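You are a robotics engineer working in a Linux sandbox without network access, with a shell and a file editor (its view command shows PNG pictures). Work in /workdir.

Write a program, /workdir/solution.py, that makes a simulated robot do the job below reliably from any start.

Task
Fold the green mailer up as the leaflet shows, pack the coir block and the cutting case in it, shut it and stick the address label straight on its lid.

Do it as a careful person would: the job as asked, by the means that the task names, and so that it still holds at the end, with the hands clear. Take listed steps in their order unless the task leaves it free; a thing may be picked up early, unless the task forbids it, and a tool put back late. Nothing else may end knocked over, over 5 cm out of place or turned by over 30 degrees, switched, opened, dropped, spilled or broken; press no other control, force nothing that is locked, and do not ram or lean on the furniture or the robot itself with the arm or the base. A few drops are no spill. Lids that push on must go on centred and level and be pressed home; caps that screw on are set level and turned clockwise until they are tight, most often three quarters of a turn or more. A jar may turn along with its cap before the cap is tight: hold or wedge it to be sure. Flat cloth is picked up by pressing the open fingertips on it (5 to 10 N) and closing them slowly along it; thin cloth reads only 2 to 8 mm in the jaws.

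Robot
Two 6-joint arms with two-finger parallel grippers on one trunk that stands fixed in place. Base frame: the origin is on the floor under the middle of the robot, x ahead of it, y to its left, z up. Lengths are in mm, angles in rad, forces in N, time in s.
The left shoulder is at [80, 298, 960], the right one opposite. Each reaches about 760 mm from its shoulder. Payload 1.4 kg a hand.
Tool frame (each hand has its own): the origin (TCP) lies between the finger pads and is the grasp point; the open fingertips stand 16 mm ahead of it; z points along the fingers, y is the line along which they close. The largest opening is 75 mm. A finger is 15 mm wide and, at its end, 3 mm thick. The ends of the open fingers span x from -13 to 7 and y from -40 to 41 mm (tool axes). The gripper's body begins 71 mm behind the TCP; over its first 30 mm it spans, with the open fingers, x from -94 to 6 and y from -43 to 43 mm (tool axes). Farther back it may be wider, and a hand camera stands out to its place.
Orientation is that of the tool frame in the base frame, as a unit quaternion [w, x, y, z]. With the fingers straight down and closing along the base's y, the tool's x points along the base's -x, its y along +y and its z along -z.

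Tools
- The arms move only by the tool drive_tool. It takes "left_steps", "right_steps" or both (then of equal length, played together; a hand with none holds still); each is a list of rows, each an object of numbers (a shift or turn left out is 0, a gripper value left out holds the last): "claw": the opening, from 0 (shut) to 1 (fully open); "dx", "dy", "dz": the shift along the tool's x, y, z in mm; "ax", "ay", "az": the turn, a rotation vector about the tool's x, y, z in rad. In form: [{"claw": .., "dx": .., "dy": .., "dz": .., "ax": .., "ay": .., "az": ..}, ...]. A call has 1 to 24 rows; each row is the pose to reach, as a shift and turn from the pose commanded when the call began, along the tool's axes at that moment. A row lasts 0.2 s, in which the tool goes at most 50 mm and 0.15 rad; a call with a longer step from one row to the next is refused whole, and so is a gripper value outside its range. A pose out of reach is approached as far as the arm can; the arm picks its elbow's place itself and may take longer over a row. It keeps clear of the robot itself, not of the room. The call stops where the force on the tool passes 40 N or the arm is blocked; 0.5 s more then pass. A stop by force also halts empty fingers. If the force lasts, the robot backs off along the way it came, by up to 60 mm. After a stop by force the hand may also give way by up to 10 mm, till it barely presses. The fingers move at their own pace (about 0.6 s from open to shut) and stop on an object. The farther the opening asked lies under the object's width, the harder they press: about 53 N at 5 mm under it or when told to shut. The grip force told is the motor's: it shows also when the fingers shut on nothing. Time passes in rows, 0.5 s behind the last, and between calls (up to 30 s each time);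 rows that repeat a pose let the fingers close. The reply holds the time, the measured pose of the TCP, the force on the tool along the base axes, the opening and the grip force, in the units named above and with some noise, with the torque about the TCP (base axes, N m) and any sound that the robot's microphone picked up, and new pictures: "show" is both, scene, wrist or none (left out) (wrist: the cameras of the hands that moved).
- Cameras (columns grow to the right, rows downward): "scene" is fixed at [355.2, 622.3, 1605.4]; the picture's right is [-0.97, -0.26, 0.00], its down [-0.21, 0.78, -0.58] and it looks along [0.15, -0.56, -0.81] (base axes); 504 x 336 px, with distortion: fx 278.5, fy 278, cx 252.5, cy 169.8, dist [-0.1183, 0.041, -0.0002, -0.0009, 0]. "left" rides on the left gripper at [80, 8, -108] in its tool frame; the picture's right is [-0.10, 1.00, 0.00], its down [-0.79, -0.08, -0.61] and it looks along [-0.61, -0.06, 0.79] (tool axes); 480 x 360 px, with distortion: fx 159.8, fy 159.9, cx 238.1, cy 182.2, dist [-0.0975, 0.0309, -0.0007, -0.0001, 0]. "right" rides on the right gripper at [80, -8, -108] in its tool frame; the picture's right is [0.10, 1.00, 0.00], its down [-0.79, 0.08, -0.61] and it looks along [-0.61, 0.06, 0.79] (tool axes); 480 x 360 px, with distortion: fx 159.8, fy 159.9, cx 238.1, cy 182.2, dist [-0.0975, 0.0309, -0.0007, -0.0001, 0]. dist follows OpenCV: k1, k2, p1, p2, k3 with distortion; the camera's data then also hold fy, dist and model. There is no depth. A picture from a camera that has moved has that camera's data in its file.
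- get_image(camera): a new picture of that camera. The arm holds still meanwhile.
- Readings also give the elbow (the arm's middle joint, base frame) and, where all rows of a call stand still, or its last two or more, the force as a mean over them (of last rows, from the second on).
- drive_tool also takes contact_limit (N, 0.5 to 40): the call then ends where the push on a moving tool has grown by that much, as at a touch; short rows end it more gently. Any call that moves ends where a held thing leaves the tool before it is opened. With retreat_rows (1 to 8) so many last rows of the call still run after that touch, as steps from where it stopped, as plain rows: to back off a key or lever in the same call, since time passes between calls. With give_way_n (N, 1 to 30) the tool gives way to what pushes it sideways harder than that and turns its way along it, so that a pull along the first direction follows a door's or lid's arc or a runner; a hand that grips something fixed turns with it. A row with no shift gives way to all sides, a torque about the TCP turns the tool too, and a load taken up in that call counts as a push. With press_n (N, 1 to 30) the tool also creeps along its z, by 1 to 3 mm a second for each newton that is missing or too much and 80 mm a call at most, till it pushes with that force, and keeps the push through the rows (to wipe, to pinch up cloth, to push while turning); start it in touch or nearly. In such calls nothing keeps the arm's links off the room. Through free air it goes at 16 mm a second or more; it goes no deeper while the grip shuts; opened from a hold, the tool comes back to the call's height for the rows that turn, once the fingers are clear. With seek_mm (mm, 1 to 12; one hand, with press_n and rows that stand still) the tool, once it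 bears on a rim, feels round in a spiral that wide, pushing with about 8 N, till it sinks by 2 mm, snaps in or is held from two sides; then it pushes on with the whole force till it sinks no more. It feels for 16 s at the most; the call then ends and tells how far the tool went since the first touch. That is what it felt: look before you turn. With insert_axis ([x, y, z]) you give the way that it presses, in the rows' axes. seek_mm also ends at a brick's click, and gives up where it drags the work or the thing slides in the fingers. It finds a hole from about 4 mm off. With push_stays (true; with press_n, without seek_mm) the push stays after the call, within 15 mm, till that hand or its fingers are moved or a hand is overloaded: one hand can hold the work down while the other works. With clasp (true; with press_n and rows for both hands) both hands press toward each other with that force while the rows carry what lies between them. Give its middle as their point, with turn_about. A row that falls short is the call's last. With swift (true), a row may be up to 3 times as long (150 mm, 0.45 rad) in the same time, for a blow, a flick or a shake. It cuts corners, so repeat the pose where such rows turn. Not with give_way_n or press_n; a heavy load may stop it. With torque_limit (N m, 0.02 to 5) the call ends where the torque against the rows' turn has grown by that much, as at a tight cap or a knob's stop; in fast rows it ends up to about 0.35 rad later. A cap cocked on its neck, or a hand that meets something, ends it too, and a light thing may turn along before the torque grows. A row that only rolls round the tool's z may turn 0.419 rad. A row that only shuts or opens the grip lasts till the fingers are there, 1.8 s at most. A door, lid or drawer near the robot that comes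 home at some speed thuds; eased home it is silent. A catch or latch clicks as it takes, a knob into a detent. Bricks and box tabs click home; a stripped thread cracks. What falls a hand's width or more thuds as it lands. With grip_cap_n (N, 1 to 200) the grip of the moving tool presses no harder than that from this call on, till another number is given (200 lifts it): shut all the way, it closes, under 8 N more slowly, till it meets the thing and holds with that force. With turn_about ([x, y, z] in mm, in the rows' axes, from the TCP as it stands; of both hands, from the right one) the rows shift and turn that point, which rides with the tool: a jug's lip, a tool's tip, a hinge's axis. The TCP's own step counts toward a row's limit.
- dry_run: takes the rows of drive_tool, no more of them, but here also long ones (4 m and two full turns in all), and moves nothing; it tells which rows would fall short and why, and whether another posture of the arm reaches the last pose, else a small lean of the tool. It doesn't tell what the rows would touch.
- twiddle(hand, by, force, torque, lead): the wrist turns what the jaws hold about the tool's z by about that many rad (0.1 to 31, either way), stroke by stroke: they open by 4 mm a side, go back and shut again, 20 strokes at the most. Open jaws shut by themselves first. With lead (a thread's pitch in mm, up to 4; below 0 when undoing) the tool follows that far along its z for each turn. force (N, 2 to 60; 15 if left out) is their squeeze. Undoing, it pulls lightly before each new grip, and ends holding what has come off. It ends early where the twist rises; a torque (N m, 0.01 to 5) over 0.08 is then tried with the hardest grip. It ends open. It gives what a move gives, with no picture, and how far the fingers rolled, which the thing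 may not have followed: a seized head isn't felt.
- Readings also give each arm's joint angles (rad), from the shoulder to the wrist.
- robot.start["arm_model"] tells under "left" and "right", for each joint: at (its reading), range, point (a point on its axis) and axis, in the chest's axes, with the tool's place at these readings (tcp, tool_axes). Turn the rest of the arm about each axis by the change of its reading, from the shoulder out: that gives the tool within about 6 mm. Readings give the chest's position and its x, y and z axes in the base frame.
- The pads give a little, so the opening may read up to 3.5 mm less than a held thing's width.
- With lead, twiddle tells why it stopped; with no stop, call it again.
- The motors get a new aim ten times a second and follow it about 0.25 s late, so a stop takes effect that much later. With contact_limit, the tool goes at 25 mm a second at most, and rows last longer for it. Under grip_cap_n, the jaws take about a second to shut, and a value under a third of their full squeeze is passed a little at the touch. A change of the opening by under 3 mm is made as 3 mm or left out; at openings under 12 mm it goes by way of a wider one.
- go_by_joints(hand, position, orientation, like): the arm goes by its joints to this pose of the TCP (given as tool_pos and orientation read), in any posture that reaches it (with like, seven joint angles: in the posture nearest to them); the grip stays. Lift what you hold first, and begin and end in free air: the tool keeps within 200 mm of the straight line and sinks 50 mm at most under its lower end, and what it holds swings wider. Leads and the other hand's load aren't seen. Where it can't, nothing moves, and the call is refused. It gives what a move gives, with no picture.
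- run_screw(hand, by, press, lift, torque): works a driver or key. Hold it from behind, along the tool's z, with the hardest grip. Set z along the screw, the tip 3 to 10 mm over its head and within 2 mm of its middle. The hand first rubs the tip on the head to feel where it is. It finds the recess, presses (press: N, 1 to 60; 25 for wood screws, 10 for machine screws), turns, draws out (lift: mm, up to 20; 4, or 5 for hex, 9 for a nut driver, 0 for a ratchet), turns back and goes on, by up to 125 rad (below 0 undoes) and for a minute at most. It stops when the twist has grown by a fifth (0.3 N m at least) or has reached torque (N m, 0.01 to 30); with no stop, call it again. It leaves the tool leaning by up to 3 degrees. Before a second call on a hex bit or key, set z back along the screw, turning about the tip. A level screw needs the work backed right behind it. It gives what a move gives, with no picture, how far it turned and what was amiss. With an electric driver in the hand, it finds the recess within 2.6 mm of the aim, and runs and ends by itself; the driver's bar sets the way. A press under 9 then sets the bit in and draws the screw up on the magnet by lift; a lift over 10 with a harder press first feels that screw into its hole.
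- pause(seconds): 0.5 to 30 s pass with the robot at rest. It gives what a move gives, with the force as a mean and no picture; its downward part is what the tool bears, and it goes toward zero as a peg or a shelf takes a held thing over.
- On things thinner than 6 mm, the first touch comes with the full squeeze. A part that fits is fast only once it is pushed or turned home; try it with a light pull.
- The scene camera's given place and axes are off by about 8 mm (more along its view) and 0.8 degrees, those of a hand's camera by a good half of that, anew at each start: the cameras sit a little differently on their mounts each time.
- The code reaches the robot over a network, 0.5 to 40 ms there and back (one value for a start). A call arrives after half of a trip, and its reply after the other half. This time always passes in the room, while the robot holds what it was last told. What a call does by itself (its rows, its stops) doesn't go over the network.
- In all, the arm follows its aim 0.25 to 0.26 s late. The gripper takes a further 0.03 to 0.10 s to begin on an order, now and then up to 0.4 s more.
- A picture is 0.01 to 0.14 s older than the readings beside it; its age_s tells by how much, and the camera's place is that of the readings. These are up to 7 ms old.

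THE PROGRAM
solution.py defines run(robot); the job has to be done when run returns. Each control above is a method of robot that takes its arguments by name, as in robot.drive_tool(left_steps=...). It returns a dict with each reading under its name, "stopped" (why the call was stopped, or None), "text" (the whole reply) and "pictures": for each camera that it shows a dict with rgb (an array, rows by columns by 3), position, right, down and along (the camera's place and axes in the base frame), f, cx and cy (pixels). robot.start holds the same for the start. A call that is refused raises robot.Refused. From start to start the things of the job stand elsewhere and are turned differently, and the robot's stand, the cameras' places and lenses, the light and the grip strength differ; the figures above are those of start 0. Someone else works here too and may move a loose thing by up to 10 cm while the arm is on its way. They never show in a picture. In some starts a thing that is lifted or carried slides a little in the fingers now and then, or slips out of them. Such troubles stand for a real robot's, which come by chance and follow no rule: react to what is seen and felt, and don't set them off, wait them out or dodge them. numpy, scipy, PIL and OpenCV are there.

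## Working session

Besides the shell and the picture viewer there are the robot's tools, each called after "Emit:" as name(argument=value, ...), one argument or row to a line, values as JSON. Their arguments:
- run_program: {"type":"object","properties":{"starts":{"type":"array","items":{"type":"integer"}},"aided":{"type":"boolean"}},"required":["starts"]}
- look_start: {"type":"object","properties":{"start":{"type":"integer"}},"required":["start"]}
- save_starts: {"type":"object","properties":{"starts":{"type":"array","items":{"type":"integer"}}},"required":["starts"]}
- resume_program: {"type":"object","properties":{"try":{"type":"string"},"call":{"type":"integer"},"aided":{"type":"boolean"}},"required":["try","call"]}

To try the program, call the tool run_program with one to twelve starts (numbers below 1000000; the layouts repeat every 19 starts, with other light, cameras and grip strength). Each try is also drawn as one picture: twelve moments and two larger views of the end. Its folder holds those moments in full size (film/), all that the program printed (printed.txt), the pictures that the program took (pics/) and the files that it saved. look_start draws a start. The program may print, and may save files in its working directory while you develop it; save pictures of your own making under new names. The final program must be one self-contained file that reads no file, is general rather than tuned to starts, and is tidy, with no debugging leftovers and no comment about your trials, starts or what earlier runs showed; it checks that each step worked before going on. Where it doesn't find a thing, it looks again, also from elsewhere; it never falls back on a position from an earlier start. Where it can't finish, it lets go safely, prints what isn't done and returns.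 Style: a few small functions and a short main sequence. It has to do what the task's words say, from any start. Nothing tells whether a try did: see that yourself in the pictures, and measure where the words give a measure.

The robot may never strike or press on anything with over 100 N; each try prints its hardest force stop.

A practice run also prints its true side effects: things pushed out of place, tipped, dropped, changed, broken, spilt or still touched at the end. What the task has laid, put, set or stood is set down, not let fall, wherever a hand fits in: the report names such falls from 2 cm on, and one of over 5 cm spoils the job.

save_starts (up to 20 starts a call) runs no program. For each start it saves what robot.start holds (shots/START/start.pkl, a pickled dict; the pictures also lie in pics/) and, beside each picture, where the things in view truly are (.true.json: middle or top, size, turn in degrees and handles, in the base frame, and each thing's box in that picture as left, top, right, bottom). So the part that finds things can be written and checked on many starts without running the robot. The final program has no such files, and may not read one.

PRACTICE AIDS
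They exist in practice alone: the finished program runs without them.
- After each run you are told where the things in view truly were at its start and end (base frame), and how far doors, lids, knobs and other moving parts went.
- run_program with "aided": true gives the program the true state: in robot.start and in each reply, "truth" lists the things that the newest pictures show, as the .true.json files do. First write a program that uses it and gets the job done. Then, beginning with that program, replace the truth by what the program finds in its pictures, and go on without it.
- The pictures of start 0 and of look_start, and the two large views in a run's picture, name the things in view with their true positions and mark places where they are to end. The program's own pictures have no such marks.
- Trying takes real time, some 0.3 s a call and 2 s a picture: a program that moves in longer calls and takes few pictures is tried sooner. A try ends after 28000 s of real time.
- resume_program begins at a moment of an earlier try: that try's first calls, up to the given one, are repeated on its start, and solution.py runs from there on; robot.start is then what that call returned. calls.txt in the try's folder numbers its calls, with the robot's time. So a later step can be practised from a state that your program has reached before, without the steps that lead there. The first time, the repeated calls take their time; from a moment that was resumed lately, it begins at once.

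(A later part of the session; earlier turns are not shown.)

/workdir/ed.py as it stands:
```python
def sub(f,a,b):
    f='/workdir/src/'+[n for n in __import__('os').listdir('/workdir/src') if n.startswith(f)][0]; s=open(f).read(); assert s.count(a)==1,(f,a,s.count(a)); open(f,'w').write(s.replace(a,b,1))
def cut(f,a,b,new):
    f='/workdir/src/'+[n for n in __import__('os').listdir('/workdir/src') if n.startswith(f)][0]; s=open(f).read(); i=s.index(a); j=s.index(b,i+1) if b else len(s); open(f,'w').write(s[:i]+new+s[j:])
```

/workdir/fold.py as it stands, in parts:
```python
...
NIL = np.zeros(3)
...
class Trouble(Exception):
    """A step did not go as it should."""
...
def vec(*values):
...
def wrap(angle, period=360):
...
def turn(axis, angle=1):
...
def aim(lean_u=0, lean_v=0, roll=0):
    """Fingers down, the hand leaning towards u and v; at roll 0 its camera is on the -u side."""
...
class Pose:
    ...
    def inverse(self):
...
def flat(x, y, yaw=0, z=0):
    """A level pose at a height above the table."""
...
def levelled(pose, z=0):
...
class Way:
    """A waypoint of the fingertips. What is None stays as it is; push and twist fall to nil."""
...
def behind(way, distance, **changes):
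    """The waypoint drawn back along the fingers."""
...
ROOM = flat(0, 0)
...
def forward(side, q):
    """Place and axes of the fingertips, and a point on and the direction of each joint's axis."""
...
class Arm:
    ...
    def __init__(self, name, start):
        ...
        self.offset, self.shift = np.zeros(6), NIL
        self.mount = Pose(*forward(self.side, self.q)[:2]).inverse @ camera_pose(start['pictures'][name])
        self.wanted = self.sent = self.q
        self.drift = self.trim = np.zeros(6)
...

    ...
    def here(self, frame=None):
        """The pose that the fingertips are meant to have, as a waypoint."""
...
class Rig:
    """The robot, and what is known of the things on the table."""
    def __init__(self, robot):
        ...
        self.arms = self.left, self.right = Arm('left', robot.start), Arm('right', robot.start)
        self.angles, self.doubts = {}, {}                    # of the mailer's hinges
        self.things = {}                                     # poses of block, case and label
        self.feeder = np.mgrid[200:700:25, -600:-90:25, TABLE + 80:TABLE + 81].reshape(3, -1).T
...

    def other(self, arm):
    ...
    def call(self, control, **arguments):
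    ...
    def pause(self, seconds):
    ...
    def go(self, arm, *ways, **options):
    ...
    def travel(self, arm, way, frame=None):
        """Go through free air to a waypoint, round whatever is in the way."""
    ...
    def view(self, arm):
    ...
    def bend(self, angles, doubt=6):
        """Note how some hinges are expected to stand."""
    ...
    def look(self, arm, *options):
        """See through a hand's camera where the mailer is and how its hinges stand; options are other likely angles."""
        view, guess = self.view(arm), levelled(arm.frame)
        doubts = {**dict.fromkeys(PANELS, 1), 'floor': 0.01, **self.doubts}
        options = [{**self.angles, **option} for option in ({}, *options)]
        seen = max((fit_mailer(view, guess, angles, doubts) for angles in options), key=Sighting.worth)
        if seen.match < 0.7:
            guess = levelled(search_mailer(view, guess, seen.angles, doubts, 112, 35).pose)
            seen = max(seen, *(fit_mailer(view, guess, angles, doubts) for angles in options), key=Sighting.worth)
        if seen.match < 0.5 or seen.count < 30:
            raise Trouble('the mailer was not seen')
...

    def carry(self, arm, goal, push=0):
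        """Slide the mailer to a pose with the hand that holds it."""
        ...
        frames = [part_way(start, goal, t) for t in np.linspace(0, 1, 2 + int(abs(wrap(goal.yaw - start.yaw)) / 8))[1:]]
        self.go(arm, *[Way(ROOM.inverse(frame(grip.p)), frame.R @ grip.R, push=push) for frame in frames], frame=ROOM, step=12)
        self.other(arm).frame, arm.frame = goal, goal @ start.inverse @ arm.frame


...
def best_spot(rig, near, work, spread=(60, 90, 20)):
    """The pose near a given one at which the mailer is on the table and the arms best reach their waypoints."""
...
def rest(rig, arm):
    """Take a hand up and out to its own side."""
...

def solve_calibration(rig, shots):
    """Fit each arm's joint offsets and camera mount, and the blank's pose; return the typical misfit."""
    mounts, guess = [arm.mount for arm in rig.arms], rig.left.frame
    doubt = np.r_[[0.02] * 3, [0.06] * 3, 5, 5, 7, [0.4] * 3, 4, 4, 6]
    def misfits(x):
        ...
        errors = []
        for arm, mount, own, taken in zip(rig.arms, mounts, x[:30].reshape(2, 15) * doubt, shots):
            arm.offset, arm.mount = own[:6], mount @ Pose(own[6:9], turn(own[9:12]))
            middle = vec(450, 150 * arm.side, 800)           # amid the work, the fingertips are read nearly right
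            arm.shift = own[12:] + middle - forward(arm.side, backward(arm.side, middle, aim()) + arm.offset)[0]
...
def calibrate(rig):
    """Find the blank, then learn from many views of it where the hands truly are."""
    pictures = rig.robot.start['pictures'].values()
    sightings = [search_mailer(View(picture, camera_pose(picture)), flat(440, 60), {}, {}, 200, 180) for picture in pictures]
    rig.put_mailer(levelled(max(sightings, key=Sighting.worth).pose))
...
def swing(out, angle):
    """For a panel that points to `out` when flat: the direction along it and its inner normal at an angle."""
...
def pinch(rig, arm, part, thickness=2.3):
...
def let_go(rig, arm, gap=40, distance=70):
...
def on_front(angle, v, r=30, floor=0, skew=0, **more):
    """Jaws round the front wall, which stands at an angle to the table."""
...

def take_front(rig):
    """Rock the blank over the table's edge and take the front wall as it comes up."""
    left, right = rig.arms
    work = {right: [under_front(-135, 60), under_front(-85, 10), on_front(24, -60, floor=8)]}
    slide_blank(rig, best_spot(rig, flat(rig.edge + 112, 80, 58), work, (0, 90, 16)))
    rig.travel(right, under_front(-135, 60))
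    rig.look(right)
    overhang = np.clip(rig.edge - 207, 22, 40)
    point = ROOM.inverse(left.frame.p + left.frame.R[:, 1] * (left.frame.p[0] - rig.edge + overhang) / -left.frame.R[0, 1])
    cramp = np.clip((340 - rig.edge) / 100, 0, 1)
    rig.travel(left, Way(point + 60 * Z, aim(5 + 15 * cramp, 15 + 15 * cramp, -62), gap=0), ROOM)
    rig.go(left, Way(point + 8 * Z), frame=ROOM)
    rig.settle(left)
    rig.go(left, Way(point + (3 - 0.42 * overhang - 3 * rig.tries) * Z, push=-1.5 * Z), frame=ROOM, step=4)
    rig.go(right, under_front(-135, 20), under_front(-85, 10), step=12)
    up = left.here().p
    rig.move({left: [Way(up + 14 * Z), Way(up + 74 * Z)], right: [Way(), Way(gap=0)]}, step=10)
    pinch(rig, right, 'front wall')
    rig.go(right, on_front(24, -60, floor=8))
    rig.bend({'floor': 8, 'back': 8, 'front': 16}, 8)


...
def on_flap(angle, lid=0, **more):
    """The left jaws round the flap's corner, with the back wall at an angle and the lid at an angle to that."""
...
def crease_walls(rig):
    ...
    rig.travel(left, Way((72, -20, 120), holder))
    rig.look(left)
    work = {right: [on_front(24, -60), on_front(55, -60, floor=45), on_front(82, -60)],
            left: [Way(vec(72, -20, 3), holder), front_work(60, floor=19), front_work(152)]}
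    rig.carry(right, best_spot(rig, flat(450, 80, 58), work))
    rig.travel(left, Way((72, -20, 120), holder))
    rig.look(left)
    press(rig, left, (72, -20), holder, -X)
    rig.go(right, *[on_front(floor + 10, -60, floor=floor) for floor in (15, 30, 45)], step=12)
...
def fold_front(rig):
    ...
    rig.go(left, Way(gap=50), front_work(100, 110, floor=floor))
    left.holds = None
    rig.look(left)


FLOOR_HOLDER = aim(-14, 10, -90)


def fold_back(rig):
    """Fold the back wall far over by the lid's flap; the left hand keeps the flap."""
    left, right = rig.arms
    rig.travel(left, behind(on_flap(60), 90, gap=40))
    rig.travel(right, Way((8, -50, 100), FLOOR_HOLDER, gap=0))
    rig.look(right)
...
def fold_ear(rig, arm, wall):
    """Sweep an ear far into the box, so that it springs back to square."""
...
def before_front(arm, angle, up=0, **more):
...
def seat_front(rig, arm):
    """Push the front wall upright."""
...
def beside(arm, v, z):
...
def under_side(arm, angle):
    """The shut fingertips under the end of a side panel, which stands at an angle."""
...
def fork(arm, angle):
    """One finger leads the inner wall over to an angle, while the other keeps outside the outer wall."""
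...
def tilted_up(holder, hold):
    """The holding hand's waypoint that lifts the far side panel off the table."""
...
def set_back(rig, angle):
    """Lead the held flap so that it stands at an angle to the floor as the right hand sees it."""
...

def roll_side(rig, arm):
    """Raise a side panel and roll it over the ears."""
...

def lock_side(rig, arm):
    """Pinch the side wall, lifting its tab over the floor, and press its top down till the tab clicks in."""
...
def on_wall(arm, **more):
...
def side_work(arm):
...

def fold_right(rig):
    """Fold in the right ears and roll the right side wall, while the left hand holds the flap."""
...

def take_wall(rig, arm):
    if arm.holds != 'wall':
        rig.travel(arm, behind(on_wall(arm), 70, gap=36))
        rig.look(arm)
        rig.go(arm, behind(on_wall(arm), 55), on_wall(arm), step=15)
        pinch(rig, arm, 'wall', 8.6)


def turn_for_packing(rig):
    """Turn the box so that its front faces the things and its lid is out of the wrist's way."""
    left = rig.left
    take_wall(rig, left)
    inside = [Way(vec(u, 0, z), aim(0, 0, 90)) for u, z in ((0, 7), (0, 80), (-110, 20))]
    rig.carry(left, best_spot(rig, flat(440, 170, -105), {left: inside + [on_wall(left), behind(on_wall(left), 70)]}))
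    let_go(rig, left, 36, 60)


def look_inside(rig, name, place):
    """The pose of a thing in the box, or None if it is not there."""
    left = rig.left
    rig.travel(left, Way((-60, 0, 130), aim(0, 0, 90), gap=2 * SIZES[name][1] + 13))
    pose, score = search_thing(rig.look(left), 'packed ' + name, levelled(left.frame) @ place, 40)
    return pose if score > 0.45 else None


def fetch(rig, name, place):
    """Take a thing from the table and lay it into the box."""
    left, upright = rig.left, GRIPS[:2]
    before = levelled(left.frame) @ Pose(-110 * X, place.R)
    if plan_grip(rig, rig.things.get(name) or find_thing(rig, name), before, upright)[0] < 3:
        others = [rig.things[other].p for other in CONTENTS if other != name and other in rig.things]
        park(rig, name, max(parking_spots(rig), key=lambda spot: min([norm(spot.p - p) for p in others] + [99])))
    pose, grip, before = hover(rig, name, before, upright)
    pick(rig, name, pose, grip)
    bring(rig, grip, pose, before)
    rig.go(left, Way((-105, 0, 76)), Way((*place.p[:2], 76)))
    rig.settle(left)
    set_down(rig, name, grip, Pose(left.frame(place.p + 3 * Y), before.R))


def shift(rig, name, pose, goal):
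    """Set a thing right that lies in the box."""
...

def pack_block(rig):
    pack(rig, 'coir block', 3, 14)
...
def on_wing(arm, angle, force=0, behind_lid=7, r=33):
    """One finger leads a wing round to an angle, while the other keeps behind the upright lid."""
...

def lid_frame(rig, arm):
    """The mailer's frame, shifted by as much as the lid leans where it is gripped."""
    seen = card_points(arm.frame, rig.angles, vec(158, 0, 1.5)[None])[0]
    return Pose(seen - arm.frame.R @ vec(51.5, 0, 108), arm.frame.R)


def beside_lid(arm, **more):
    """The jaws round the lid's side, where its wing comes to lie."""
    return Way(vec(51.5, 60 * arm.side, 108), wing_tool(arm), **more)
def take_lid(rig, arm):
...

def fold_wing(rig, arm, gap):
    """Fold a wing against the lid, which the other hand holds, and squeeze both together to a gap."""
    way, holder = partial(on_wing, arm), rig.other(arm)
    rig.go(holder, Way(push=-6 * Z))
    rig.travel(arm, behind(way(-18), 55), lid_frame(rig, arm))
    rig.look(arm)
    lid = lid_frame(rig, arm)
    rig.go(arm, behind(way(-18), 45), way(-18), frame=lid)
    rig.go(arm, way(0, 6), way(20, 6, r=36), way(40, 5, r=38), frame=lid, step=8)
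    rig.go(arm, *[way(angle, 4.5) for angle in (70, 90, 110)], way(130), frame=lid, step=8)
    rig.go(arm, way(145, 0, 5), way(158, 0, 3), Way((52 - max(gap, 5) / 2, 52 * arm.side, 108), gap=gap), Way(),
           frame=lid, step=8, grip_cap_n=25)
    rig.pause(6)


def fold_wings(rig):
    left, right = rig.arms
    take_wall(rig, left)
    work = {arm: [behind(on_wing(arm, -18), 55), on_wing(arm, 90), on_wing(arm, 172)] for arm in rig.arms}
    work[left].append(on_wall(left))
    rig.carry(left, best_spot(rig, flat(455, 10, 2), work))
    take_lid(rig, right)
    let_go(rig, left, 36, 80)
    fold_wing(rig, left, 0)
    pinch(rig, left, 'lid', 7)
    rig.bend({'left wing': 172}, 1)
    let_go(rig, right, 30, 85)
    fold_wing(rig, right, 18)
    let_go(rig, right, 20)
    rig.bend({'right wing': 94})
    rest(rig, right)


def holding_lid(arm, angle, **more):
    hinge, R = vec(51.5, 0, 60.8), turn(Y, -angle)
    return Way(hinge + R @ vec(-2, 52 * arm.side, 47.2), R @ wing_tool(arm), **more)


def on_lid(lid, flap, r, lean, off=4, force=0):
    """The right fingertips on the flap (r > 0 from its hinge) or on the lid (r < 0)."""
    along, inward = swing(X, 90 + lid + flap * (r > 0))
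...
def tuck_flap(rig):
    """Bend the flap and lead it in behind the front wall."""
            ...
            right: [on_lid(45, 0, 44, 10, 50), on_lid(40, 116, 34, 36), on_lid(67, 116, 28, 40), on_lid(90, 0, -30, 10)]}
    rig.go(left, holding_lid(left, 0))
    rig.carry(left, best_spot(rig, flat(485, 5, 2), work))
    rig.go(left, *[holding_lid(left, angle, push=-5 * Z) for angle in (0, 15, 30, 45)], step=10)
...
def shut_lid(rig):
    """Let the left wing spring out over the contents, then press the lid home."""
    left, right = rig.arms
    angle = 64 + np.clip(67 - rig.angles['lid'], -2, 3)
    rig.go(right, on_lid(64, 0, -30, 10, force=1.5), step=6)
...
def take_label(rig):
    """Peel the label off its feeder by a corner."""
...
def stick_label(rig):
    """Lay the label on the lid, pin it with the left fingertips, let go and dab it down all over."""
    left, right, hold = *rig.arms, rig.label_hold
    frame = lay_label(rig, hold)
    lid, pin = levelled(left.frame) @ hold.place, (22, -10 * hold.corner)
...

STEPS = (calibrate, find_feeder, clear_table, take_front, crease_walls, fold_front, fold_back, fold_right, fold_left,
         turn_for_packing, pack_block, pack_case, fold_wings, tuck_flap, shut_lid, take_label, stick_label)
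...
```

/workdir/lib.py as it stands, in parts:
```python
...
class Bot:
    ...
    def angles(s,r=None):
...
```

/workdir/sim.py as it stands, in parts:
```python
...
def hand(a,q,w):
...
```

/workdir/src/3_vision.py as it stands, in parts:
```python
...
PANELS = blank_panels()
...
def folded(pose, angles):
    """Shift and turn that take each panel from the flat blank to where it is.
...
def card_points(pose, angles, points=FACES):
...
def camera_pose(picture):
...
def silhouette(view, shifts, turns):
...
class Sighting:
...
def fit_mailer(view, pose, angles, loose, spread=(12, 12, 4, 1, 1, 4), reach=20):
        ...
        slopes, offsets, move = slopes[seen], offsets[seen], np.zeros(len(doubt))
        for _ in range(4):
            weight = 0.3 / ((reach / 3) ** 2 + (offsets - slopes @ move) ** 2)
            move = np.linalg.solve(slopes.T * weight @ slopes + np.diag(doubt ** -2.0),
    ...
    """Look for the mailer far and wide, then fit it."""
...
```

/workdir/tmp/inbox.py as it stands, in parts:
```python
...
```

Emit:
resume_program(
  try="089_start5",
  call=253,
  aided=true,
)

```text
start 5: the program ran to its end; ended at 595 s after 31 calls; force stops 0; side effects: none; picture: runs/090_start5/film.png
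truly, at the start (base frame, mm): green mailer middle [384.0, 103.0, 736.0], turned -84.0 degrees; coir block middle [635.0, 342.0, 743.0], turned -144.0 degrees; green mailer inside top [388.0, 103.0, 738.0], turned -84.0 degrees; cutting case middle [537.0, 347.0, 743.0], turned 96.0 degrees; address label middle [350.0, -298.0, 810.0], turned -76.0 degrees; green mailer right front ear middle [317.0, -20.0, 736.0], turned to -0.0 degrees (shut 90.0, open 0.0); green mailer right wall top middle [401.0, -54.0, 736.0], turned to -0.0 degrees (shut 90.0, open 0.0); green mailer right outer wall middle [398.0, -22.0, 736.0], turned to -0.0 degrees (shut 90.0, open 0.0); green mailer right inner wall middle [405.0, -86.0, 736.0], turned to -0.0 degrees (shut 90.0, open 0.0); green mailer front wall middle [304.0, 94.0, 736.0], turned to 0.0 degrees (shut 90.0, open 0.0); green mailer right back ear middle [476.0, -3.0, 736.0], turned to 0.0 degrees (shut 90.0, open 0.0); label feeder middle [397.0, -287.0, 772.0], turned -76.0 degrees; green mailer back wall middle [465.0, 112.0, 736.0], turned to -0.0 degrees (shut 90.0, open 0.0); green mailer left front ear middle [293.0, 209.0, 736.0], turned to -0.0 degrees (shut 90.0, open 0.0); green mailer left inner wall middle [364.0, 292.0, 736.0], turned to -0.0 degrees (shut 90.0, open 0.0); green mailer right lid wing middle [555.0, 15.0, 736.0], turned to 0.0 degrees (shut 90.0, open 0.0)
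truly, at the end (base frame, mm): green mailer middle [425.0, 141.0, 736.0], turned 163.0 degrees; coir block middle [417.0, 148.0, 746.0], turned 167.0 degrees; green mailer inside top [424.0, 137.0, 738.0], turned 163.0 degrees; cutting case middle [415.0, 141.0, 763.0], turned -16.0 degrees; address label middle [350.0, -298.0, 810.0], turned -76.0 degrees; green mailer front wall middle [440.0, 191.0, 766.0], turned to 89.4 degrees (shut 90.0, open 0.0); green mailer lid middle [409.0, 87.0, 845.0], turned to -3.1 degrees (shut 90.0, open 0.0); green mailer tuck flap middle [407.0, 82.0, 921.0], turned to -1.1 degrees (shut 90.0, open 0.0); green mailer right wall top middle [336.0, 168.0, 796.0], turned to 88.4 degrees (shut 90.0, open 0.0); green mailer left wall top middle [514.0, 114.0, 796.0], turned to 86.0 degrees (shut 90.0, open 0.0); green mailer right inner wall middle [340.0, 167.0, 767.0], turned to 90.9 degrees (shut 90.0, open 0.0); green mailer left inner wall middle [510.0, 116.0, 767.0], turned to 93.2 degrees (shut 90.0, open 0.0); green mailer right outer wall middle [333.0, 169.0, 766.0], turned to 89.5 degrees (shut 90.0, open 0.0); green mailer back wall middle [410.0, 91.0, 766.0], turned to 88.9 degrees (shut 90.0, open 0.0); green mailer right lid wing middle [307.0, 118.0, 846.0], turned to 1.2 degrees (shut 90.0, open 0.0); green mailer left lid wing middle [510.0, 57.0, 846.0], turned to 0.8 degrees (shut 90.0, open 0.0)
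truly, parts that move: green mailer right front ear turns from 90 (shut) to 0 (open) degrees: -0 at the start, -32.2 to 153.3 on the way, 89.4 at the end; green mailer right wall top turns from 90 (shut) to 0 (open) degrees: -0 at the start, -0 to 98.9 on the way, 88.4 at the end; green mailer right outer wall turns from 90 (shut) to 0 (open) degrees: -0 at the start, -0.1 to 90.4 on the way, 89.5 at the end; green mailer right inner wall turns from 90 (shut) to 0 (open) degrees: -0 at the start, -0 to 109.7 on the way, 90.9 at the end; green mailer front wall turns from 90 (shut) to 0 (open) degrees: 0 at the start, 0 to 149.7 on the way, 89.4 at the end; green mailer right back ear turns from 90 (shut) to 0 (open) degrees: 0 at the start, -1.2 to 156.4 on the way, 89.4 at the end; green mailer back wall turns from 90 (shut) to 0 (open) degrees: -0 at the start, -0 to 138.8 on the way, 88.9 at the end; green mailer left front ear turns from 90 (shut) to 0 (open) degrees: -0 at the start, -32.2 to 155.1 on the way, 89.4 at the end
```

```bash
cd /workdir && ./ll | cut -c1-170; (cd tmp; python3 inbox.py 090); ./sheet.py 090 left 4 0.75 0 999
```

```text
===== pack_case call 253 726s
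255 LOOK look_inside l 0.75/90 [423 151 0] -103.3 tilt [0.2 -0.3] err [-3.3 -4.4] 0.1 back:89/? front:89/89 flap:-4/-1
255 THING packed cutting case [443. 160.] 169 0.24 err [-27.2 -337.6] -10.9
257 THING cutting case [468. 505.] 91 0.79 err [-2. 7.] 0.6
265 fetch l [-1 -8 76] d [4 1 4] w 47.7 
272 LOOK look_inside l 0.77/101 [422 143 0] -106.3 tilt [0.3 -0.5] err [-3.9 -1.9] 0.5 back:89/89 front:89/89 flap:-3/-1
272 THING packed cutting case [439. 145.] -16 0.5 err [1.2 6.2] -1.9
273 shift l [-6 16 95] d [1 1 0] 
278 shift l [-7 16 34] d [1 -3 -6] w 48.0 
284 LOOK look_inside l 0.74/93 [422 137 0] -106.6 tilt [0.1 -0.3] err [-3.3 -4.3] 0.2 back:89/89 front:89/89 lid:-1/-3 flap:-4/-1
284 THING packed cutting case [417. 147.] -16 0.59 err [1.6 6.3] 0.0
===== fold_wings call 284 778s
end 284 778s
090 255 [426. 156.] -103 [('coir block', [1.0, -10.1, 11.0], 2)]
090 257 [426. 155.] -103 [('coir block', [0.8, -10.1, 11.0], 2)]
090 272 [426. 145.] -107 [('coir block', [-1.4, -9.7, 11.0], 4), ('cutting case', [2.1, 13.3, 28.0], 3)]
090 284 [425. 141.] -107 [('coir block', [-4.1, -9.5, 11.0], 4), ('cutting case', [3.2, -9.4, 28.0], 1)]
/workdir/runs/090_start5 4
```

View /workdir/tmp/c.png

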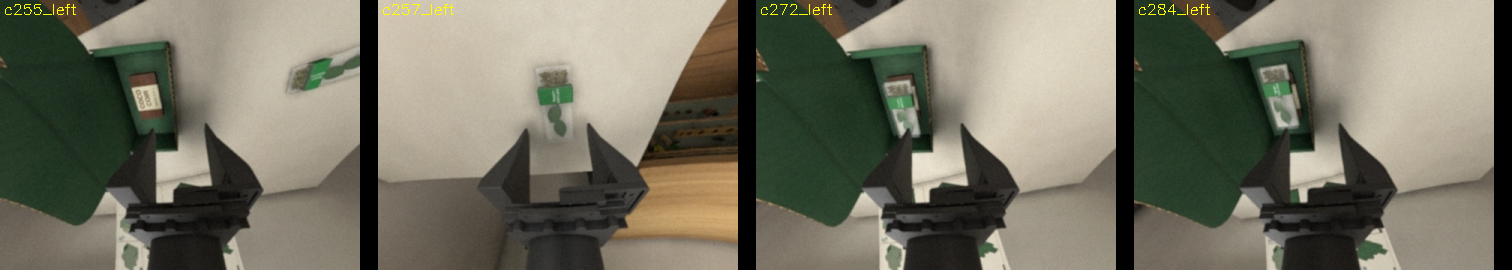

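```bash
cd /workdir/tmp && cat > ov.py <<'E'
from st import *
ims=[]
for spec in sys.argv[1:]:
    run,c=spec.split(':'); s=shots(run)[int(c)]; v=s['view']; im=cv2.resize(s['rgb'],None,fx=3,fy=3,interpolation=cv2.INTER_CUBIC)[...,::-1].copy()
    doubts={**dict.fromkeys(PANELS,1),'floor':.01,'lid':6}
    seen=fit_mailer(v,levelled(s['frame']),s['angles'],doubts); print(seen.pose.p,seen.match,seen.count,'true',s['true'].p,round(s['true'].yaw,1),'cam',seen.pose.inverse(v.pose.p))
    for pose,ang,col in ((seen.pose,seen.angles,(0,0,255)),(s['true'],seen.angles,(255,128,0))):
        pts,pan,px,n=silhouette(v,*folded(pose,ang))
        for p in px: cv2.circle(im,tuple(np.int32(p*3+1)),2,col,-1)
    ims.append(im[:750,:1000])
cv2.imwrite('c.png',np.hstack(ims))
E
python3 ov.py 090:284
```

```text
[421.4 137.  735.2] 0.7786885245901639 95 true [424.9 141.3 735. ] -106.8 cam [-73.4 -82.6 249.4]
```

View /workdir/tmp/c.png

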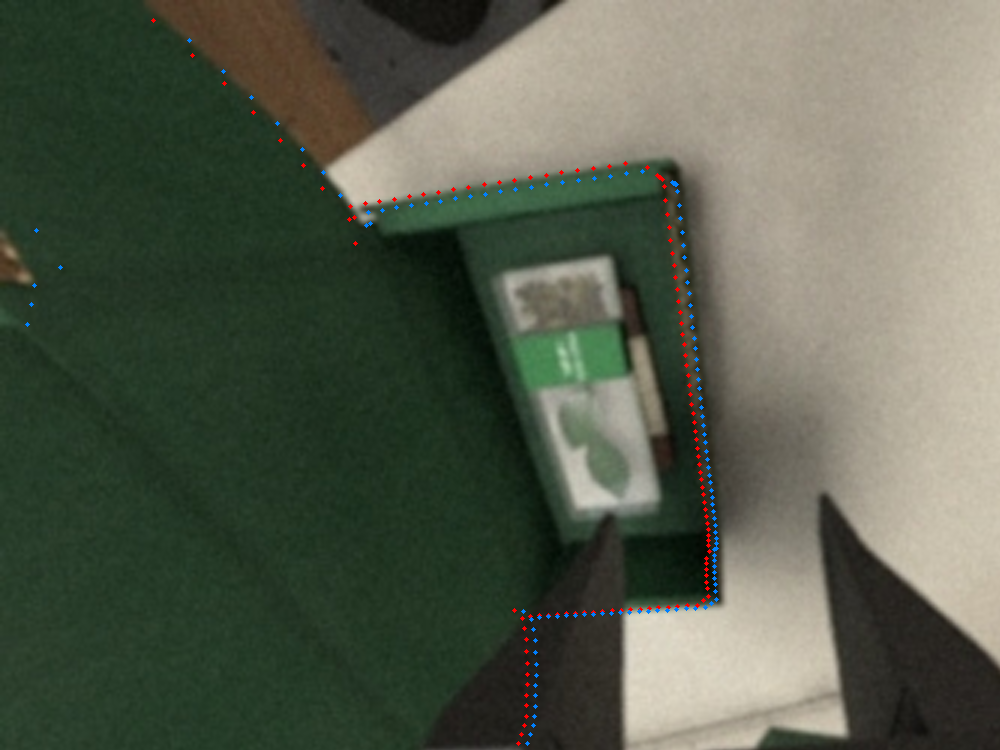

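```bash
cd /workdir/tmp && cat > pk.py <<'E'
from st import *
S=shots('090')
for U,V,leaf in ((60,25,9),(55,21,9),(55,21,0),(57,23,6),(52,19,6)):
    PATTERNS['x']=pattern(SIZES['cutting case'],13,{GREEN: lambda u, v: (abs(u + 23) < 13) | (abs(u - 22) < 28) & (abs(v) < leaf) | (abs(u) > U) | (abs(v) > V)})
    o=[]
    for c in (255,272,284):
        s=S[c]; p,sc=search_thing(s['view'],'x',levelled(s['frame'])@Pose(vec(-1,-8,20),turn(Z,90)),40); t=s['T'].get('cutting case')
        o+=[round(sc,2),(p.p-t['centre'])[:2] if c>255 else '']
    print(U,V,leaf,*o)
E
python3 pk.py
```

```text
60 25 9 0.25  0.49 [1.2 6.4] 0.58 [1.2 6.2]
55 21 9 0.17  0.38 [0.6 3. ] 0.52 [0.6 2.8]
55 21 0 0.36  0.25 [ 3.6 12.8] 0.34 [0.6 2.6]
57 23 6 0.31  0.4 [1.2 6.6] 0.51 [1.6 6.2]
52 19 6 0.32  0.26 [1.2 5.6] 0.39 [1.  3.2]
```

```bash
cd /workdir && grep -h '^cal' runs/08[89]*/log.txt | cut -c1-60; cat > tmp/e3.py <<'E'
from ed import *
# ---- arms / rig
sub('2','''        self.mount = Pose(*forward(self.side, self.q)[:2]).inverse @ camera_pose(start['pictures'][name])
''','''        self.mount = self.given_mount = self.pose(self.q).inverse @ camera_pose(start['pictures'][name])
''')
sub('4','''        if seen.match < 0.7:
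            guess = levelled(search_mailer(view, guess, seen.angles, doubts, 112, 35).pose)
            seen = max(seen, *(fit_mailer(view, guess, angles, doubts) for angles in options), key=Sighting.worth)
''','''        for enough, span, yaw_span in ((0.7, 112, 35), (0.5, 200, 180)):
            if seen.match < enough:
                found = levelled(search_mailer(view, guess, seen.angles, doubts, span, yaw_span).pose)
                seen = max(seen, *(fit_mailer(view, found, angles, doubts) for angles in options), key=Sighting.worth)
''')
sub('4','''        self.go(arm, *[Way(ROOM.inverse(frame(grip.p)), frame.R @ grip.R, push=push) for frame in frames], frame=ROOM, step=12)
        self.other(arm).frame, arm.frame = goal, goal @ start.inverse @ arm.frame
''','''        try:
            self.go(arm, *[Way(ROOM.inverse(frame(grip.p)), frame.R @ grip.R) for frame in frames], frame=ROOM, step=12)
        finally:
            end = levelled(arm.pose(arm.wanted) @ Pose(grip.p, grip.R).inverse)
            self.other(arm).frame, arm.frame = end, end @ start.inverse @ arm.frame
''')
sub('4','def carry(self, arm, goal, push=0):','def carry(self, arm, goal):')
sub('4','''        self.angles, self.doubts = {}, {}                    # of the mailer's hinges
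''','''        self.angles = dict.fromkeys(PANELS, 0)               # of the mailer's hinges
        self.doubts = {**dict.fromkeys(PANELS, 1), 'floor': 0.01}
''')
sub('4','''        view, guess = self.view(arm), levelled(arm.frame)
        doubts = {**dict.fromkeys(PANELS, 1), 'floor': 0.01, **self.doubts}
''','''        view, guess, doubts = self.view(arm), levelled(arm.frame), self.doubts
''')
# ---- calibration
sub('5','mounts, guess = [arm.mount for arm in rig.arms], rig.left.frame','guess = rig.left.frame')
sub('5','''        for arm, mount, own, taken in zip(rig.arms, mounts, x[:30].reshape(2, 15) * doubt, shots):
            arm.offset, arm.mount = own[:6], mount @ Pose(own[6:9], turn(own[9:12]))
''','''        for arm, own, taken in zip(rig.arms, x[:30].reshape(2, 15) * doubt, shots):
            arm.offset, arm.mount = own[:6], arm.given_mount @ Pose(own[6:9], turn(own[9:12]))
''')
sub('5','''    pictures = rig.robot.start['pictures'].values()
''','''    pictures = [rig.call('get_image', camera=name)['pictures'][name] for name in ('scene', 'left', 'right')]
''')
sub('5','''    solve_calibration(rig, shots)
''','''    if min(map(len, shots)) < 6 or solve_calibration(rig, shots) > 4:
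        raise Trouble('the views of the blank do not agree')
''')
# ---- walls
sub('7','''def take_front(rig):
    """Rock the blank over the table's edge and take the front wall as it comes up."""''','''def rock_blank(rig):
    """Rock the blank over the table's edge and take the front wall as it comes up."""''')
sub('7','''    pinch(rig, right, 'front wall')
    rig.go(right, on_front(24, -60, floor=8))
    rig.bend({'floor': 8, 'back': 8, 'front': 16}, 8)
''','''

def take_front(rig):
    """Get the front wall into the right hand."""
    right, floor = rig.right, rig.angles['floor']
    if floor < 9:
        rock_blank(rig)
    else:
        way = on_front(max(rig.angles['front'] + floor, 20), -60, floor=floor, gap=40)
        rig.travel(right, behind(way, 70))
        rig.go(right, way)
    pinch(rig, right, 'front wall')
    rig.go(right, on_front(24, -60, floor=8))
    rig.bend({'floor': 8, 'back': 8, 'front': 16}, 8)
''')
sub('7','''    left, right = rig.arms
    holder = aim(5, 28, -90)
''','''    left, right, holder = *rig.arms, aim(5, 28, -90)
    take_front(rig)
''')
sub('7','''    left.holds = None
    rig.look(left)

''','''    left.holds = None
    rig.look(left)
    if rig.angles['front'] < 70:
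        raise Trouble('the front wall did not stay up')

''')
sub('7','''def fold_back(rig):''','''def take_flap(rig):
    left = rig.left
    if left.holds != 'flap':
        rig.travel(left, behind(on_flap(max(rig.angles['back'], 60)), 90, gap=40))
        rig.look(left)
        angle, lid = rig.angles['back'], rig.angles['lid']
        rig.travel(left, behind(on_flap(angle + 10 * (angle < 40), lid), 70))
        rig.go(left, behind(on_flap(angle, lid), 65), on_flap(angle, lid))
        pinch(rig, left, 'flap')


def fold_back(rig):''')
sub('7','''    rig.travel(left, behind(on_flap(60), 90, gap=40))
    rig.travel(right, Way((8, -50, 100)''','''    rig.travel(left, behind(on_flap(max(rig.angles['back'], 60)), 90, gap=40))
    rig.travel(right, Way((8, -50, 100)''')
sub('7','''    rig.look(left)
    angle = rig.angles['back']
    rig.travel(left, behind(on_flap(angle + 10), 70))
    rig.go(left, behind(on_flap(angle), 65), on_flap(angle))
    pinch(rig, left, 'flap')
    rig.go(left, *[on_flap(a, push=1.6 * swing(X, a)[1]) for a in np.linspace(angle + 10, 96, 8)])
''','''    take_flap(rig)
    rig.go(left, *[on_flap(a, push=1.6 * swing(X, a)[1]) for a in np.linspace(rig.angles['back'] + 10, 96, 8)])
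''')
# ---- sides
cut('8_','def roll_side','def lock_side','''def raise_side(rig, arm):
    """Get a fingertip under the flat side panel, stand it up and lead its end in over the ears."""
    holder, side = rig.other(arm), arm.name + ' '
    hold = holder.here()
    rig.go(holder, Way(push=-Z), tilted_up(holder, hold))
    rig.go(arm, beside(arm, 245, 12), beside(arm, 200, 10), step=12)
    rig.go(holder, hold, Way(push=-8 * Z), step=10)
    rig.bend({side + 'outer': 7, side + 'top': 4, side + 'inner': 4}, 4)
    rig.look(arm)
    if holder.holds == 'flap':
        set_back(rig, 91)
    rig.go(arm, *[under_side(arm, angle) for angle in (12, 25, 40, 55, 70, 85)], step=12)
    rig.go(arm, *[fork(arm, angle) for angle in (92, 110, 130, 150)], step=8)
    rig.go(arm, *[fork(arm, angle) for angle in (165, 180, 195)], step=8)


def raise_curled_side(rig, arm):
    """Stand up a side panel that has been rolled before: the outer finger pushes, the inner one passes over it."""
    R = turn(X, -35 * arm.side) @ aim(-40)
    ways = [Way(vec(15, v * arm.side, z) - 33 * arm.side * R[:, 1], R, 66) for v, z in ((185, 90), (175, 35), (135, 35), (103, 45))]
    rig.travel(arm, ways[0])
    rig.go(arm, *ways[1:], fork(arm, 195), step=8)


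def roll_side(rig, arm):
    """Raise a side panel and roll it over the ears."""
    side = arm.name + ' '
    rig.travel(arm, beside(arm, 250, 60))
    rig.look(arm)
    (raise_side if rig.angles[side + 'outer'] < 20 else raise_curled_side)(rig, arm)
    rig.bend({side + 'outer': 86, side + 'top': 75, side + 'inner': 35}, 15)
    rig.look(arm)
    rig.go(arm, *[fork(arm, angle) for angle in (210, 225, 240)], step=8)
    rig.bend({side + part: 90 for part in ('outer', 'top', 'inner')}, 1)


''')
cut('8_','def fold_right',None,'''def take_wall(rig, arm):
    if arm.holds != 'wall':
        rig.travel(arm, behind(on_wall(arm), 70, gap=36))
        rig.look(arm)
        rig.go(arm, behind(on_wall(arm), 55), on_wall(arm), step=15)
        pinch(rig, arm, 'wall', 8.6)


def fold_ears(rig, arm):
    for wall in ('back', 'front'):
        fold_ear(rig, arm, wall)
    if arm is rig.right:
        seat_front(rig, arm)
    rig.travel(arm, beside(arm, 250, 60))
    rig.look(arm)
    if min(rig.angles[f'{arm.name} {wall} ear'] for wall in ('back', 'front')) < 76 - 4 * rig.tries:
        raise Trouble(f'the {arm.name} ears did not stay in')


def fold_side(rig, arm):
    """Roll and lock a side wall, and keep hold of it."""
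    roll_side(rig, arm)
    lock_side(rig, arm)
    rig.go(arm, on_wall(arm))
    pinch(rig, arm, 'wall', 8.6)


def fold_right_ears(rig):
    """Fold in the right ears, while the left hand holds the flap."""
    left, right = rig.arms
    take_flap(rig)
    work = {right: side_work(right) + [before_front(right, 55)], left: [on_flap(83), on_flap(89, -24), tilted_up(left, on_flap(90))]}
    rig.carry(left, best_spot(rig, flat(425, 140, 24), work))
    rig.go(left, Way(push=-7 * Z))
    rig.bend({'back': 78}, 10)
    rig.travel(right, beside(right, 250, 100))
    rig.look(right)
    set_back(rig, 85)
    fold_ears(rig, right)


def fold_right_side(rig):
    if rig.angles['right outer'] < 78:
        take_flap(rig)
        set_back(rig, 91)
        fold_side(rig, rig.right)


def lean_lid_back(rig):
    """Bend the lid back a little, so that its wing is out of the left side panel's way."""
    left = rig.left
    take_wall(rig, rig.right)
    take_flap(rig)
    rig.go(left, on_flap(90), *[on_flap(89, lid, push=X) for lid in (-8, -16, -24)], step=10)
    rig.pause(3)
    rig.go(left, on_flap(89, -8), step=10)
    rig.bend({'lid': -8})
    let_go(rig, left, distance=80)
    rig.travel(left, Way((0, 260, 200), aim(-20, 30, 60)))


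def fold_left_ears(rig):
    """Fold in the left ears, while the right hand holds the right side wall."""
    left, right = rig.arms
    take_wall(rig, right)
    work = {left: side_work(left), right: [on_wall(right), tilted_up(right, on_wall(right))]}
    rig.carry(right, best_spot(rig, flat(430, 110, -6), work))
    rig.go(right, Way(push=-8 * Z))
    fold_ears(rig, left)


def fold_left_side(rig):
    left, right = rig.arms
    if rig.angles['left outer'] < 78:
        take_wall(rig, right)
        rig.go(right, Way(push=-8 * Z))
        fold_side(rig, left)
        let_go(rig, right, 36, 100)
    rig.bend({name: 90 for name in PANELS if name.split()[-1] in ('ear', 'front', 'back', 'outer', 'top', 'inner')}, 1.2)
    rest(rig, right)


''')
# ---- packing, lid
cut('8p','def take_wall','def turn_for_packing','')
cut('8p','def look_inside','def fetch','''def look_inside(rig, name, place):
    """The pose of a thing in the box, or None if it is not seen there."""
    left = rig.left
    rig.travel(left, Way((-105, 0, 130), aim(0, 0, 90), gap=2 * SIZES[name][1] + 13))
    pose, score = search_thing(rig.look(left), 'packed ' + name, levelled(left.frame) @ place, 40)
    return pose if score > 0.38 and name not in rig.things else None


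''')
cut('8p','''    for _ in range(4):
        pose = look_inside''','def pack_block','''    if look_inside(rig, name, place) is None:
        fetch(rig, name, place)
    for _ in range(3):
        pose = look_inside(rig, name, place)
        goal = levelled(rig.left.frame) @ place
        if pose is None or (abs(goal.inverse(pose.p)[:2]) < (leeway, 14)).all() and abs(wrap(pose.yaw - goal.yaw, 180)) < 15:
            return
        shift(rig, name, pose, goal)


''')
cut('8p','def lid_frame','def beside_lid','''def lid_frame(rig, arm):
    """The mailer's frame, shifted and tipped along with the lid from where that stands upright."""
    seen = card_points(arm.frame, rig.angles, vec(158, 0, 1.5)[None])[0]
    R = arm.frame.R @ turn(Y, -rig.angles['lid'] * (rig.angles['lid'] > 15))
    return Pose(seen - R @ vec(51.5, 0, 108), R)


''')
cut('8p','def fold_wing(','def holding_lid','''def fold_wing(rig, arm, gap):
    """Fold a wing against the lid and squeeze both together to a gap."""
    way, holder = partial(on_wing, arm), rig.other(arm)
    if holder.holds:
        rig.go(holder, Way(push=-6 * Z))
    rig.travel(arm, behind(way(-18), 55), lid_frame(rig, arm))
    rig.look(arm)
    lid = lid_frame(rig, arm)
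    if rig.angles[arm.name + ' wing'] < 60:
        rig.go(arm, behind(way(-18), 45), way(-18), frame=lid)
        rig.go(arm, way(0, 6), way(20, 6, r=36), way(40, 5, r=38), frame=lid, step=8)
        rig.go(arm, *[way(angle, 4.5) for angle in (70, 90, 110)], way(130), frame=lid, step=8)
    else:
        rig.go(arm, behind(way(90), 45), way(90, 1), way(110, 1), way(130), frame=lid, step=8)
    rig.go(arm, way(145, 0, 5), way(158, 0, 3), Way((52 - max(gap, 5) / 2, 52 * arm.side, 108), gap=gap), Way(),
           frame=lid, step=8, grip_cap_n=25)
    rig.pause(6)


def take_left_wing(rig):
    """The left hand holds the lid together with its wing, which is folded against it."""
    if rig.left.holds != 'lid':
        fold_wing(rig, rig.left, 0)
        pinch(rig, rig.left, 'lid', 7)
        rig.bend({'left wing': 172}, 1)


def fold_wings(rig):
    left, right = rig.arms
    if rig.angles['right wing'] < 25:
        take_wall(rig, left)
        work = {arm: [behind(on_wing(arm, -18), 55), on_wing(arm, 90), on_wing(arm, 172)] for arm in rig.arms}
        work[left].append(on_wall(left))
        rig.carry(left, best_spot(rig, flat(455, 10, 2), work))
        take_lid(rig, right)
        let_go(rig, left, 36, 80)
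    take_left_wing(rig)
    if right.holds:
        let_go(rig, right, 30, 85)
    fold_wing(rig, right, 18)
    let_go(rig, right, 20)
    rig.bend({'right wing': 94})
    rig.look(right)
    rest(rig, right)
    if rig.angles['right wing'] < 80:
        raise Trouble('the right wing did not stay in')


''')
sub('8p','''    rig.go(left, holding_lid(left, 0))
    rig.carry''','''    take_left_wing(rig)
    rig.go(left, *[holding_lid(left, angle) for angle in np.linspace(rig.angles['lid'], 0, 4)[1:]], step=10)
    rig.bend({'lid': 0})
    rig.carry''')
sub('8p','''    """Let the left wing spring out over the contents, then press the lid home."""
    left, right = rig.arms
''','''    """Tuck the flap, let the left wing spring out over the contents, then press the lid home."""
    left, right = rig.arms
    tuck_flap(rig)
''')
# ---- label and main
sub('8q','''    left, right, hold = *rig.arms, rig.label_hold
''','''    left, right = rig.arms
    if right.holds != 'label':
        take_label(rig)
    hold = rig.label_hold
''')
cut('9','STEPS = (',None,'''STEPS = {                                                    # each with the hinges that it may leave half bent
    calibrate: (),
    find_feeder: (),
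    clear_table: (),
    crease_walls: ('floor', 'back', 'front'),
    fold_front: ('front', 'floor'),
    fold_back: ('back', 'floor', 'lid'),
    fold_right_ears: ('back', 'lid', 'right back ear', 'right front ear'),
    fold_right_side: ('right outer', 'right top', 'right inner', 'back', 'lid'),
    lean_lid_back: ('lid',),
    fold_left_ears: ('lid', 'left back ear', 'left front ear'),
    fold_left_side: ('left outer', 'left top', 'left inner'),
    turn_for_packing: (),
    pack_block: (),
    pack_case: (),
    fold_wings: ('lid', 'left wing', 'right wing'),
    shut_lid: ('lid', 'flap', 'left wing'),
    stick_label: ()}


def withdraw(rig):
    """Set down or let go what the hands hold, all but the label, and take them away."""
    for arm in rig.arms:
        arm.lever = NIL
        if arm.holds in CONTENTS and arm.width > 30:
            with suppress(Trouble):
                rig.go(arm, Way(arm.here(ROOM).p * vec(1, 1, 0) + 4 * Z), frame=ROOM, step=5, contact_limit=10)
        if arm.holds != 'label':
            arm.holds = None
            with suppress(Trouble):
                rig.go(arm, Way(gap=min(arm.width + 16, 75)), Way(), grip_cap_n=200)
    for arm in rig.arms:
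        with suppress(Trouble):
            rig.go(arm, behind(arm.here(), 70), step=12)
    for arm in rig.arms:
        with suppress(Trouble):
            rest(rig, arm)


def review(rig, hinges):
    """See afresh where the mailer is and how some of its hinges stand."""
    for arm in rig.arms[::-1] if 'right' in hinges[0] else rig.arms:
        with suppress(Trouble):
            rig.travel(arm, Way((-110, 150 * arm.side, 190), aim(-10, 15 * arm.side, -30 * arm.side), gap=0))
            rig.bend({name: rig.angles[name] for name in hinges}, 15)
            for name in hinges:
                rig.look(arm, *({name: angle} for angle in ((0, 16) if name == 'floor' else (0, 30, 60, 95))))
            return rest(rig, arm)
    raise Trouble('the mailer was not seen')


def attempt(rig, step):
    """Do a step, beginning it anew where it goes wrong; return whether it is done."""
    for rig.tries in range(5):
        try:
            if rig.tries and STEPS[step]:
                review(rig, STEPS[step])
            step(rig)
            return True
        except Trouble as trouble:
            print(f'{step.__name__}: {trouble}')
            withdraw(rig)
    return False


def run(robot):
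    rig, steps = Rig(robot), list(STEPS)
    while steps and attempt(rig, steps[0]):
        del steps[0]
    if steps:
        print('Not done:', ', '.join(step.__name__.replace('_', ' ') for step in steps))
''')
E
PYTHONPATH=. python3 tmp/e3.py; cat sim.py | head -70; cat simhooks.py | head -60
```

```text
cal [9, 9] 1.26 [387.6  86.4 735. ] 54.6  @[387  83] 54.4 [ 
cal [9, 9] 1.02 [492.8   8.6 735. ] 4.1  @[493  11] 4.0 [-10
cal [9, 9] 1.09 [492.4   9.1 735. ] 4.2  @[493  11] 4.0 [ -8
cal [9, 9] 1.18 [491.1 175.7 735. ] -70.8  @[491 171] -70.7 
cal [9, 9] 1.25 [383.3 106.4 735. ] 6.5  @[384 103] 6.3 [  5
cal [9, 9] 1.77 [459.8  81.1 735. ] 15.6  @[459  78] 15.2 [ 
cal [9, 9] 1.35 [481.3  72.  735. ] 9.6  @[480  72] 9.7 [ 8 
cal [9, 9] 1.05 [420.7 162.2 735. ] 9.2  @[422 158] 9.2 [  3
#!/usr/bin/env python3
"""offline rehearsal: sim.py layouts [from-step] [-v]; perfect perception, random joint offsets; reports tight margins"""
import sys,pickle,json,os; sys.path.insert(0,'/workdir')
import fold
from fold import *
from scipy.spatial import ConvexHull
np.set_printoptions(precision=1,suppress=True,linewidth=200)
EDGE=[338,285,240,295,325,295,325,384,290,270,240,290,334,345,275,225,315,280,245]
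def box(x,y,h): return np.array([(a,b,-c) for a in x for b in y for c in h],float)
NAMES='tip+ fin+ tip- fin- plate motor cam stalk wrist fore'.split()
def hand(a,q,w):
    out=[]
    for g in (1,-1):
        f=lambda h,x,t: box((x,5),(g*w/2,g*(w/2+t)),(h,))
        out+=[np.vstack([f(0,-6,2.5),f(22,-24,5.5)]),np.vstack([f(22,-24,5.5),f(45,-48,15),f(65,-72,23),f(77,-95,23)])]
    out+=[box((-98,6),(-43,43),(77,100)),box((-72,-16),(-28,28),(100,225)),box((65,100),(-18,18),(112,152)),box((-16,70),(-5,5),(130,140))]
    p,R,P,A=forward(a.side,q+a.offset); Hs=[p+H@R.T for H in out]
    def ring(c,n):
        e=unit(np.cross(n,(.3,.5,.8))); f=np.cross(n,e); return np.array([c+32*(e*cos(t)+f*sin(t)) for t in range(0,360,45)])
    cube=lambda c,r: c+r*np.array([(x,y,z) for x in(-1,1) for y in(-1,1) for z in(-1,1)])
    Hs+=[np.vstack([ring(P[4]+A[4]*25,A[4]),ring(P[4]-A[4]*98,A[4])]),np.vstack([cube(P[3],28),cube(P[2],28)])]
    return [H+a.shift for H in Hs]
def dense(H):
    i,j=np.triu_indices(len(H),1); return np.vstack([H[i]+(H[j]-H[i])*t for t in (0,.33,.67,1)])
def dist(P,E): return (P@E[:,:3].T+E[:,3]).max(1).min()
def caller():
    f=sys._getframe(2); n=[]
    while f and len(n)<2:
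        if f.f_code.co_name not in('play','move','go','travel_to_joints','<listcomp>'): n.append(f'{f.f_code.co_name}:{f.f_lineno}')
        f=f.f_back
    return '<'.join(n)
V='-v' in sys.argv; args=[a for a in sys.argv[1:] if a!='-v']; ON=[False]; WORST={}
def play(rig,plans,**k):
    N=len(next(iter(plans.values()))); who=caller(); rep={}
    def note(k,v,tag=''): rep[k]=min(rep.get(k,(1e9,'')),(v,tag))
    if ON[0]:
      fix=rig.fixtures(); card=card_points(rig.left.frame,rig.angles); pan=panel_at(FACES)[card[:,2]>742]; card=card[card[:,2]>742]
      for i in list(range(0,N,3))+[N-1]:
        st={a:(plans[a][i][0],plans[a][i][3]) if a in plans else (a.wanted,a.gap) for a in rig.arms}; H={a:hand(a,*st[a]) for a in st}
        for a in plans:
            E=[ConvexHull(h).equations for h in H[a]]; O=np.vstack([dense(h) for h in H[rig.other(a)]]); n=a.name[0]
            note('gap',min(dist(O,e) for e in E)); note(n+'slack',slack(st[a][0]),f'j{np.minimum(st[a][0]-LOWEST,HIGHEST-st[a][0]).argmin()}'); note(n+'trunk',trunk_room(a.side,st[a][0]))
            note(n+'low',min(h[:,2].min() for h in H[a][4:])-735)
            for nm,e in zip(NAMES,E):
                note(n+'fix',dist(fix,e),nm)
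                if len(card) and (not a.holds or nm[:3] not in('tip','fin')) and nm[:3]!='tip': d=(card@e[:,:3].T+e[:,3]).max(1); note(n+'card',d.min()-1.5,nm+'/'+list(PANELS)[pan[d.argmin()]])
      lim=dict(gap=25,slack=3,trunk=15,low=15,fix=12,card=6 if V else -99)
      bad={k:v for k,v in rep.items() if v[0]<lim[k if k=='gap' else k[1:]]}
      if V: print('  ',who,N,*[f'{k}={v[0]:.0f}{v[1]}' for k,v in bad.items()])
      for k,v in bad.items(): WORST.setdefault((who,k),[]).append(f'{LAY}:{v[0]:.0f}{v[1]}')
    for a,p in plans.items():
        for row in p: a.command(*row)
        a.q=a.sent=a.wanted; a.drift=np.zeros(6); a.width=max(a.gap,8 if 'wing' in who else 2)
Rig.play=play; Rig.pause=lambda *a:None; Rig.look=lambda *a,**k:None; Rig.view=lambda *a:None; fold.check_held=lambda *a:None
TH={}
fold.search_thing=lambda v,name,*a:(TH[name],1)
_sd=fold.set_down
def sd(rig,name,pose,grip): _sd(rig,name,pose,grip); TH[name]=pose
fold.set_down=sd
_bs=fold.best_spot; SP=[]
def bs(*a,**k): r=_bs(*a,**k); SP.append(f'{r.p[0]:.0f},{r.p[1]:.0f},{r.yaw:.0f}'); return r
fold.best_spot=bs
if os.path.exists('/workdir/simhooks.py'): exec(open('/workdir/simhooks.py').read())
class Fake: pass
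for LAY in (range(19) if args[0]=='all' else map(int,args[0].split(','))):
    r=Fake(); r.start=pickle.load(open(f'/workdir/shots/{LAY}/start.pkl','rb')); rig=Rig(r); T={}
    for c in('left','right','scene'):
        j=json.load(open(f'/workdir/shots/{LAY}/pics/000_{c}.true.json')); T.update({t['name']:t for t in (j['things'] if isinstance(j,dict) else j)})
    lid=[8,-17,54,4,-71,6,15,10,9,59,-32,-4,-170,151,-55,4,-31,15,-2][LAY]; rig.put_mailer(flat(*T['green mailer']['centre'][:2],lid)); rig.edge=EDGE[LAY]
    for k in CONTENTS: TH[k]=flat(*T[k]['centre'][:2],T[k]['yaw'])
Rig.heard=property(lambda s:'click',lambda s,v:None)
def _pinch(rig,arm,part,t=2): rig.go(arm,Way(gap=0),Way()); arm.holds=part
fold.pinch=_pinch
def sd(rig,name,grip,pose): _sd(rig,name,grip,pose); TH[name]=pose
fold.set_down=sd
fold.search_thing=lambda v,name,g,*a:(TH.get(name,g),1)
_pl=fold.plan_label
fold.label_offset=lambda *a: Pose(NIL,np.eye(3))
def pl(rig,label):
    r=_pl(rig,label); SP.append(str(list(r.__dict__.values()))); right=rig.right; grip,lifts=r.peeling(); box=cKDTree(card_points(right.frame,rig.angles))
    if os.environ.get('LAB'): print(LAY,label.p[:2].round(),round(label.yaw),'box',right.frame.p[:2].round(),round(right.frame.yaw),SP[-1],np.array([ease(rig,right,w,label) for w in (grip,behind(grip,35),lifts[2],lifts[-1])]+[ease(rig,right,w,right.frame@r.place) for w in (r.laying(),behind(r.laying(30),45))]+[clearance(right.spheres(right.joints(label(grip.p),label.R@grip.R),20),box).min()]).round())
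    return r
fold.plan_label=pl
```

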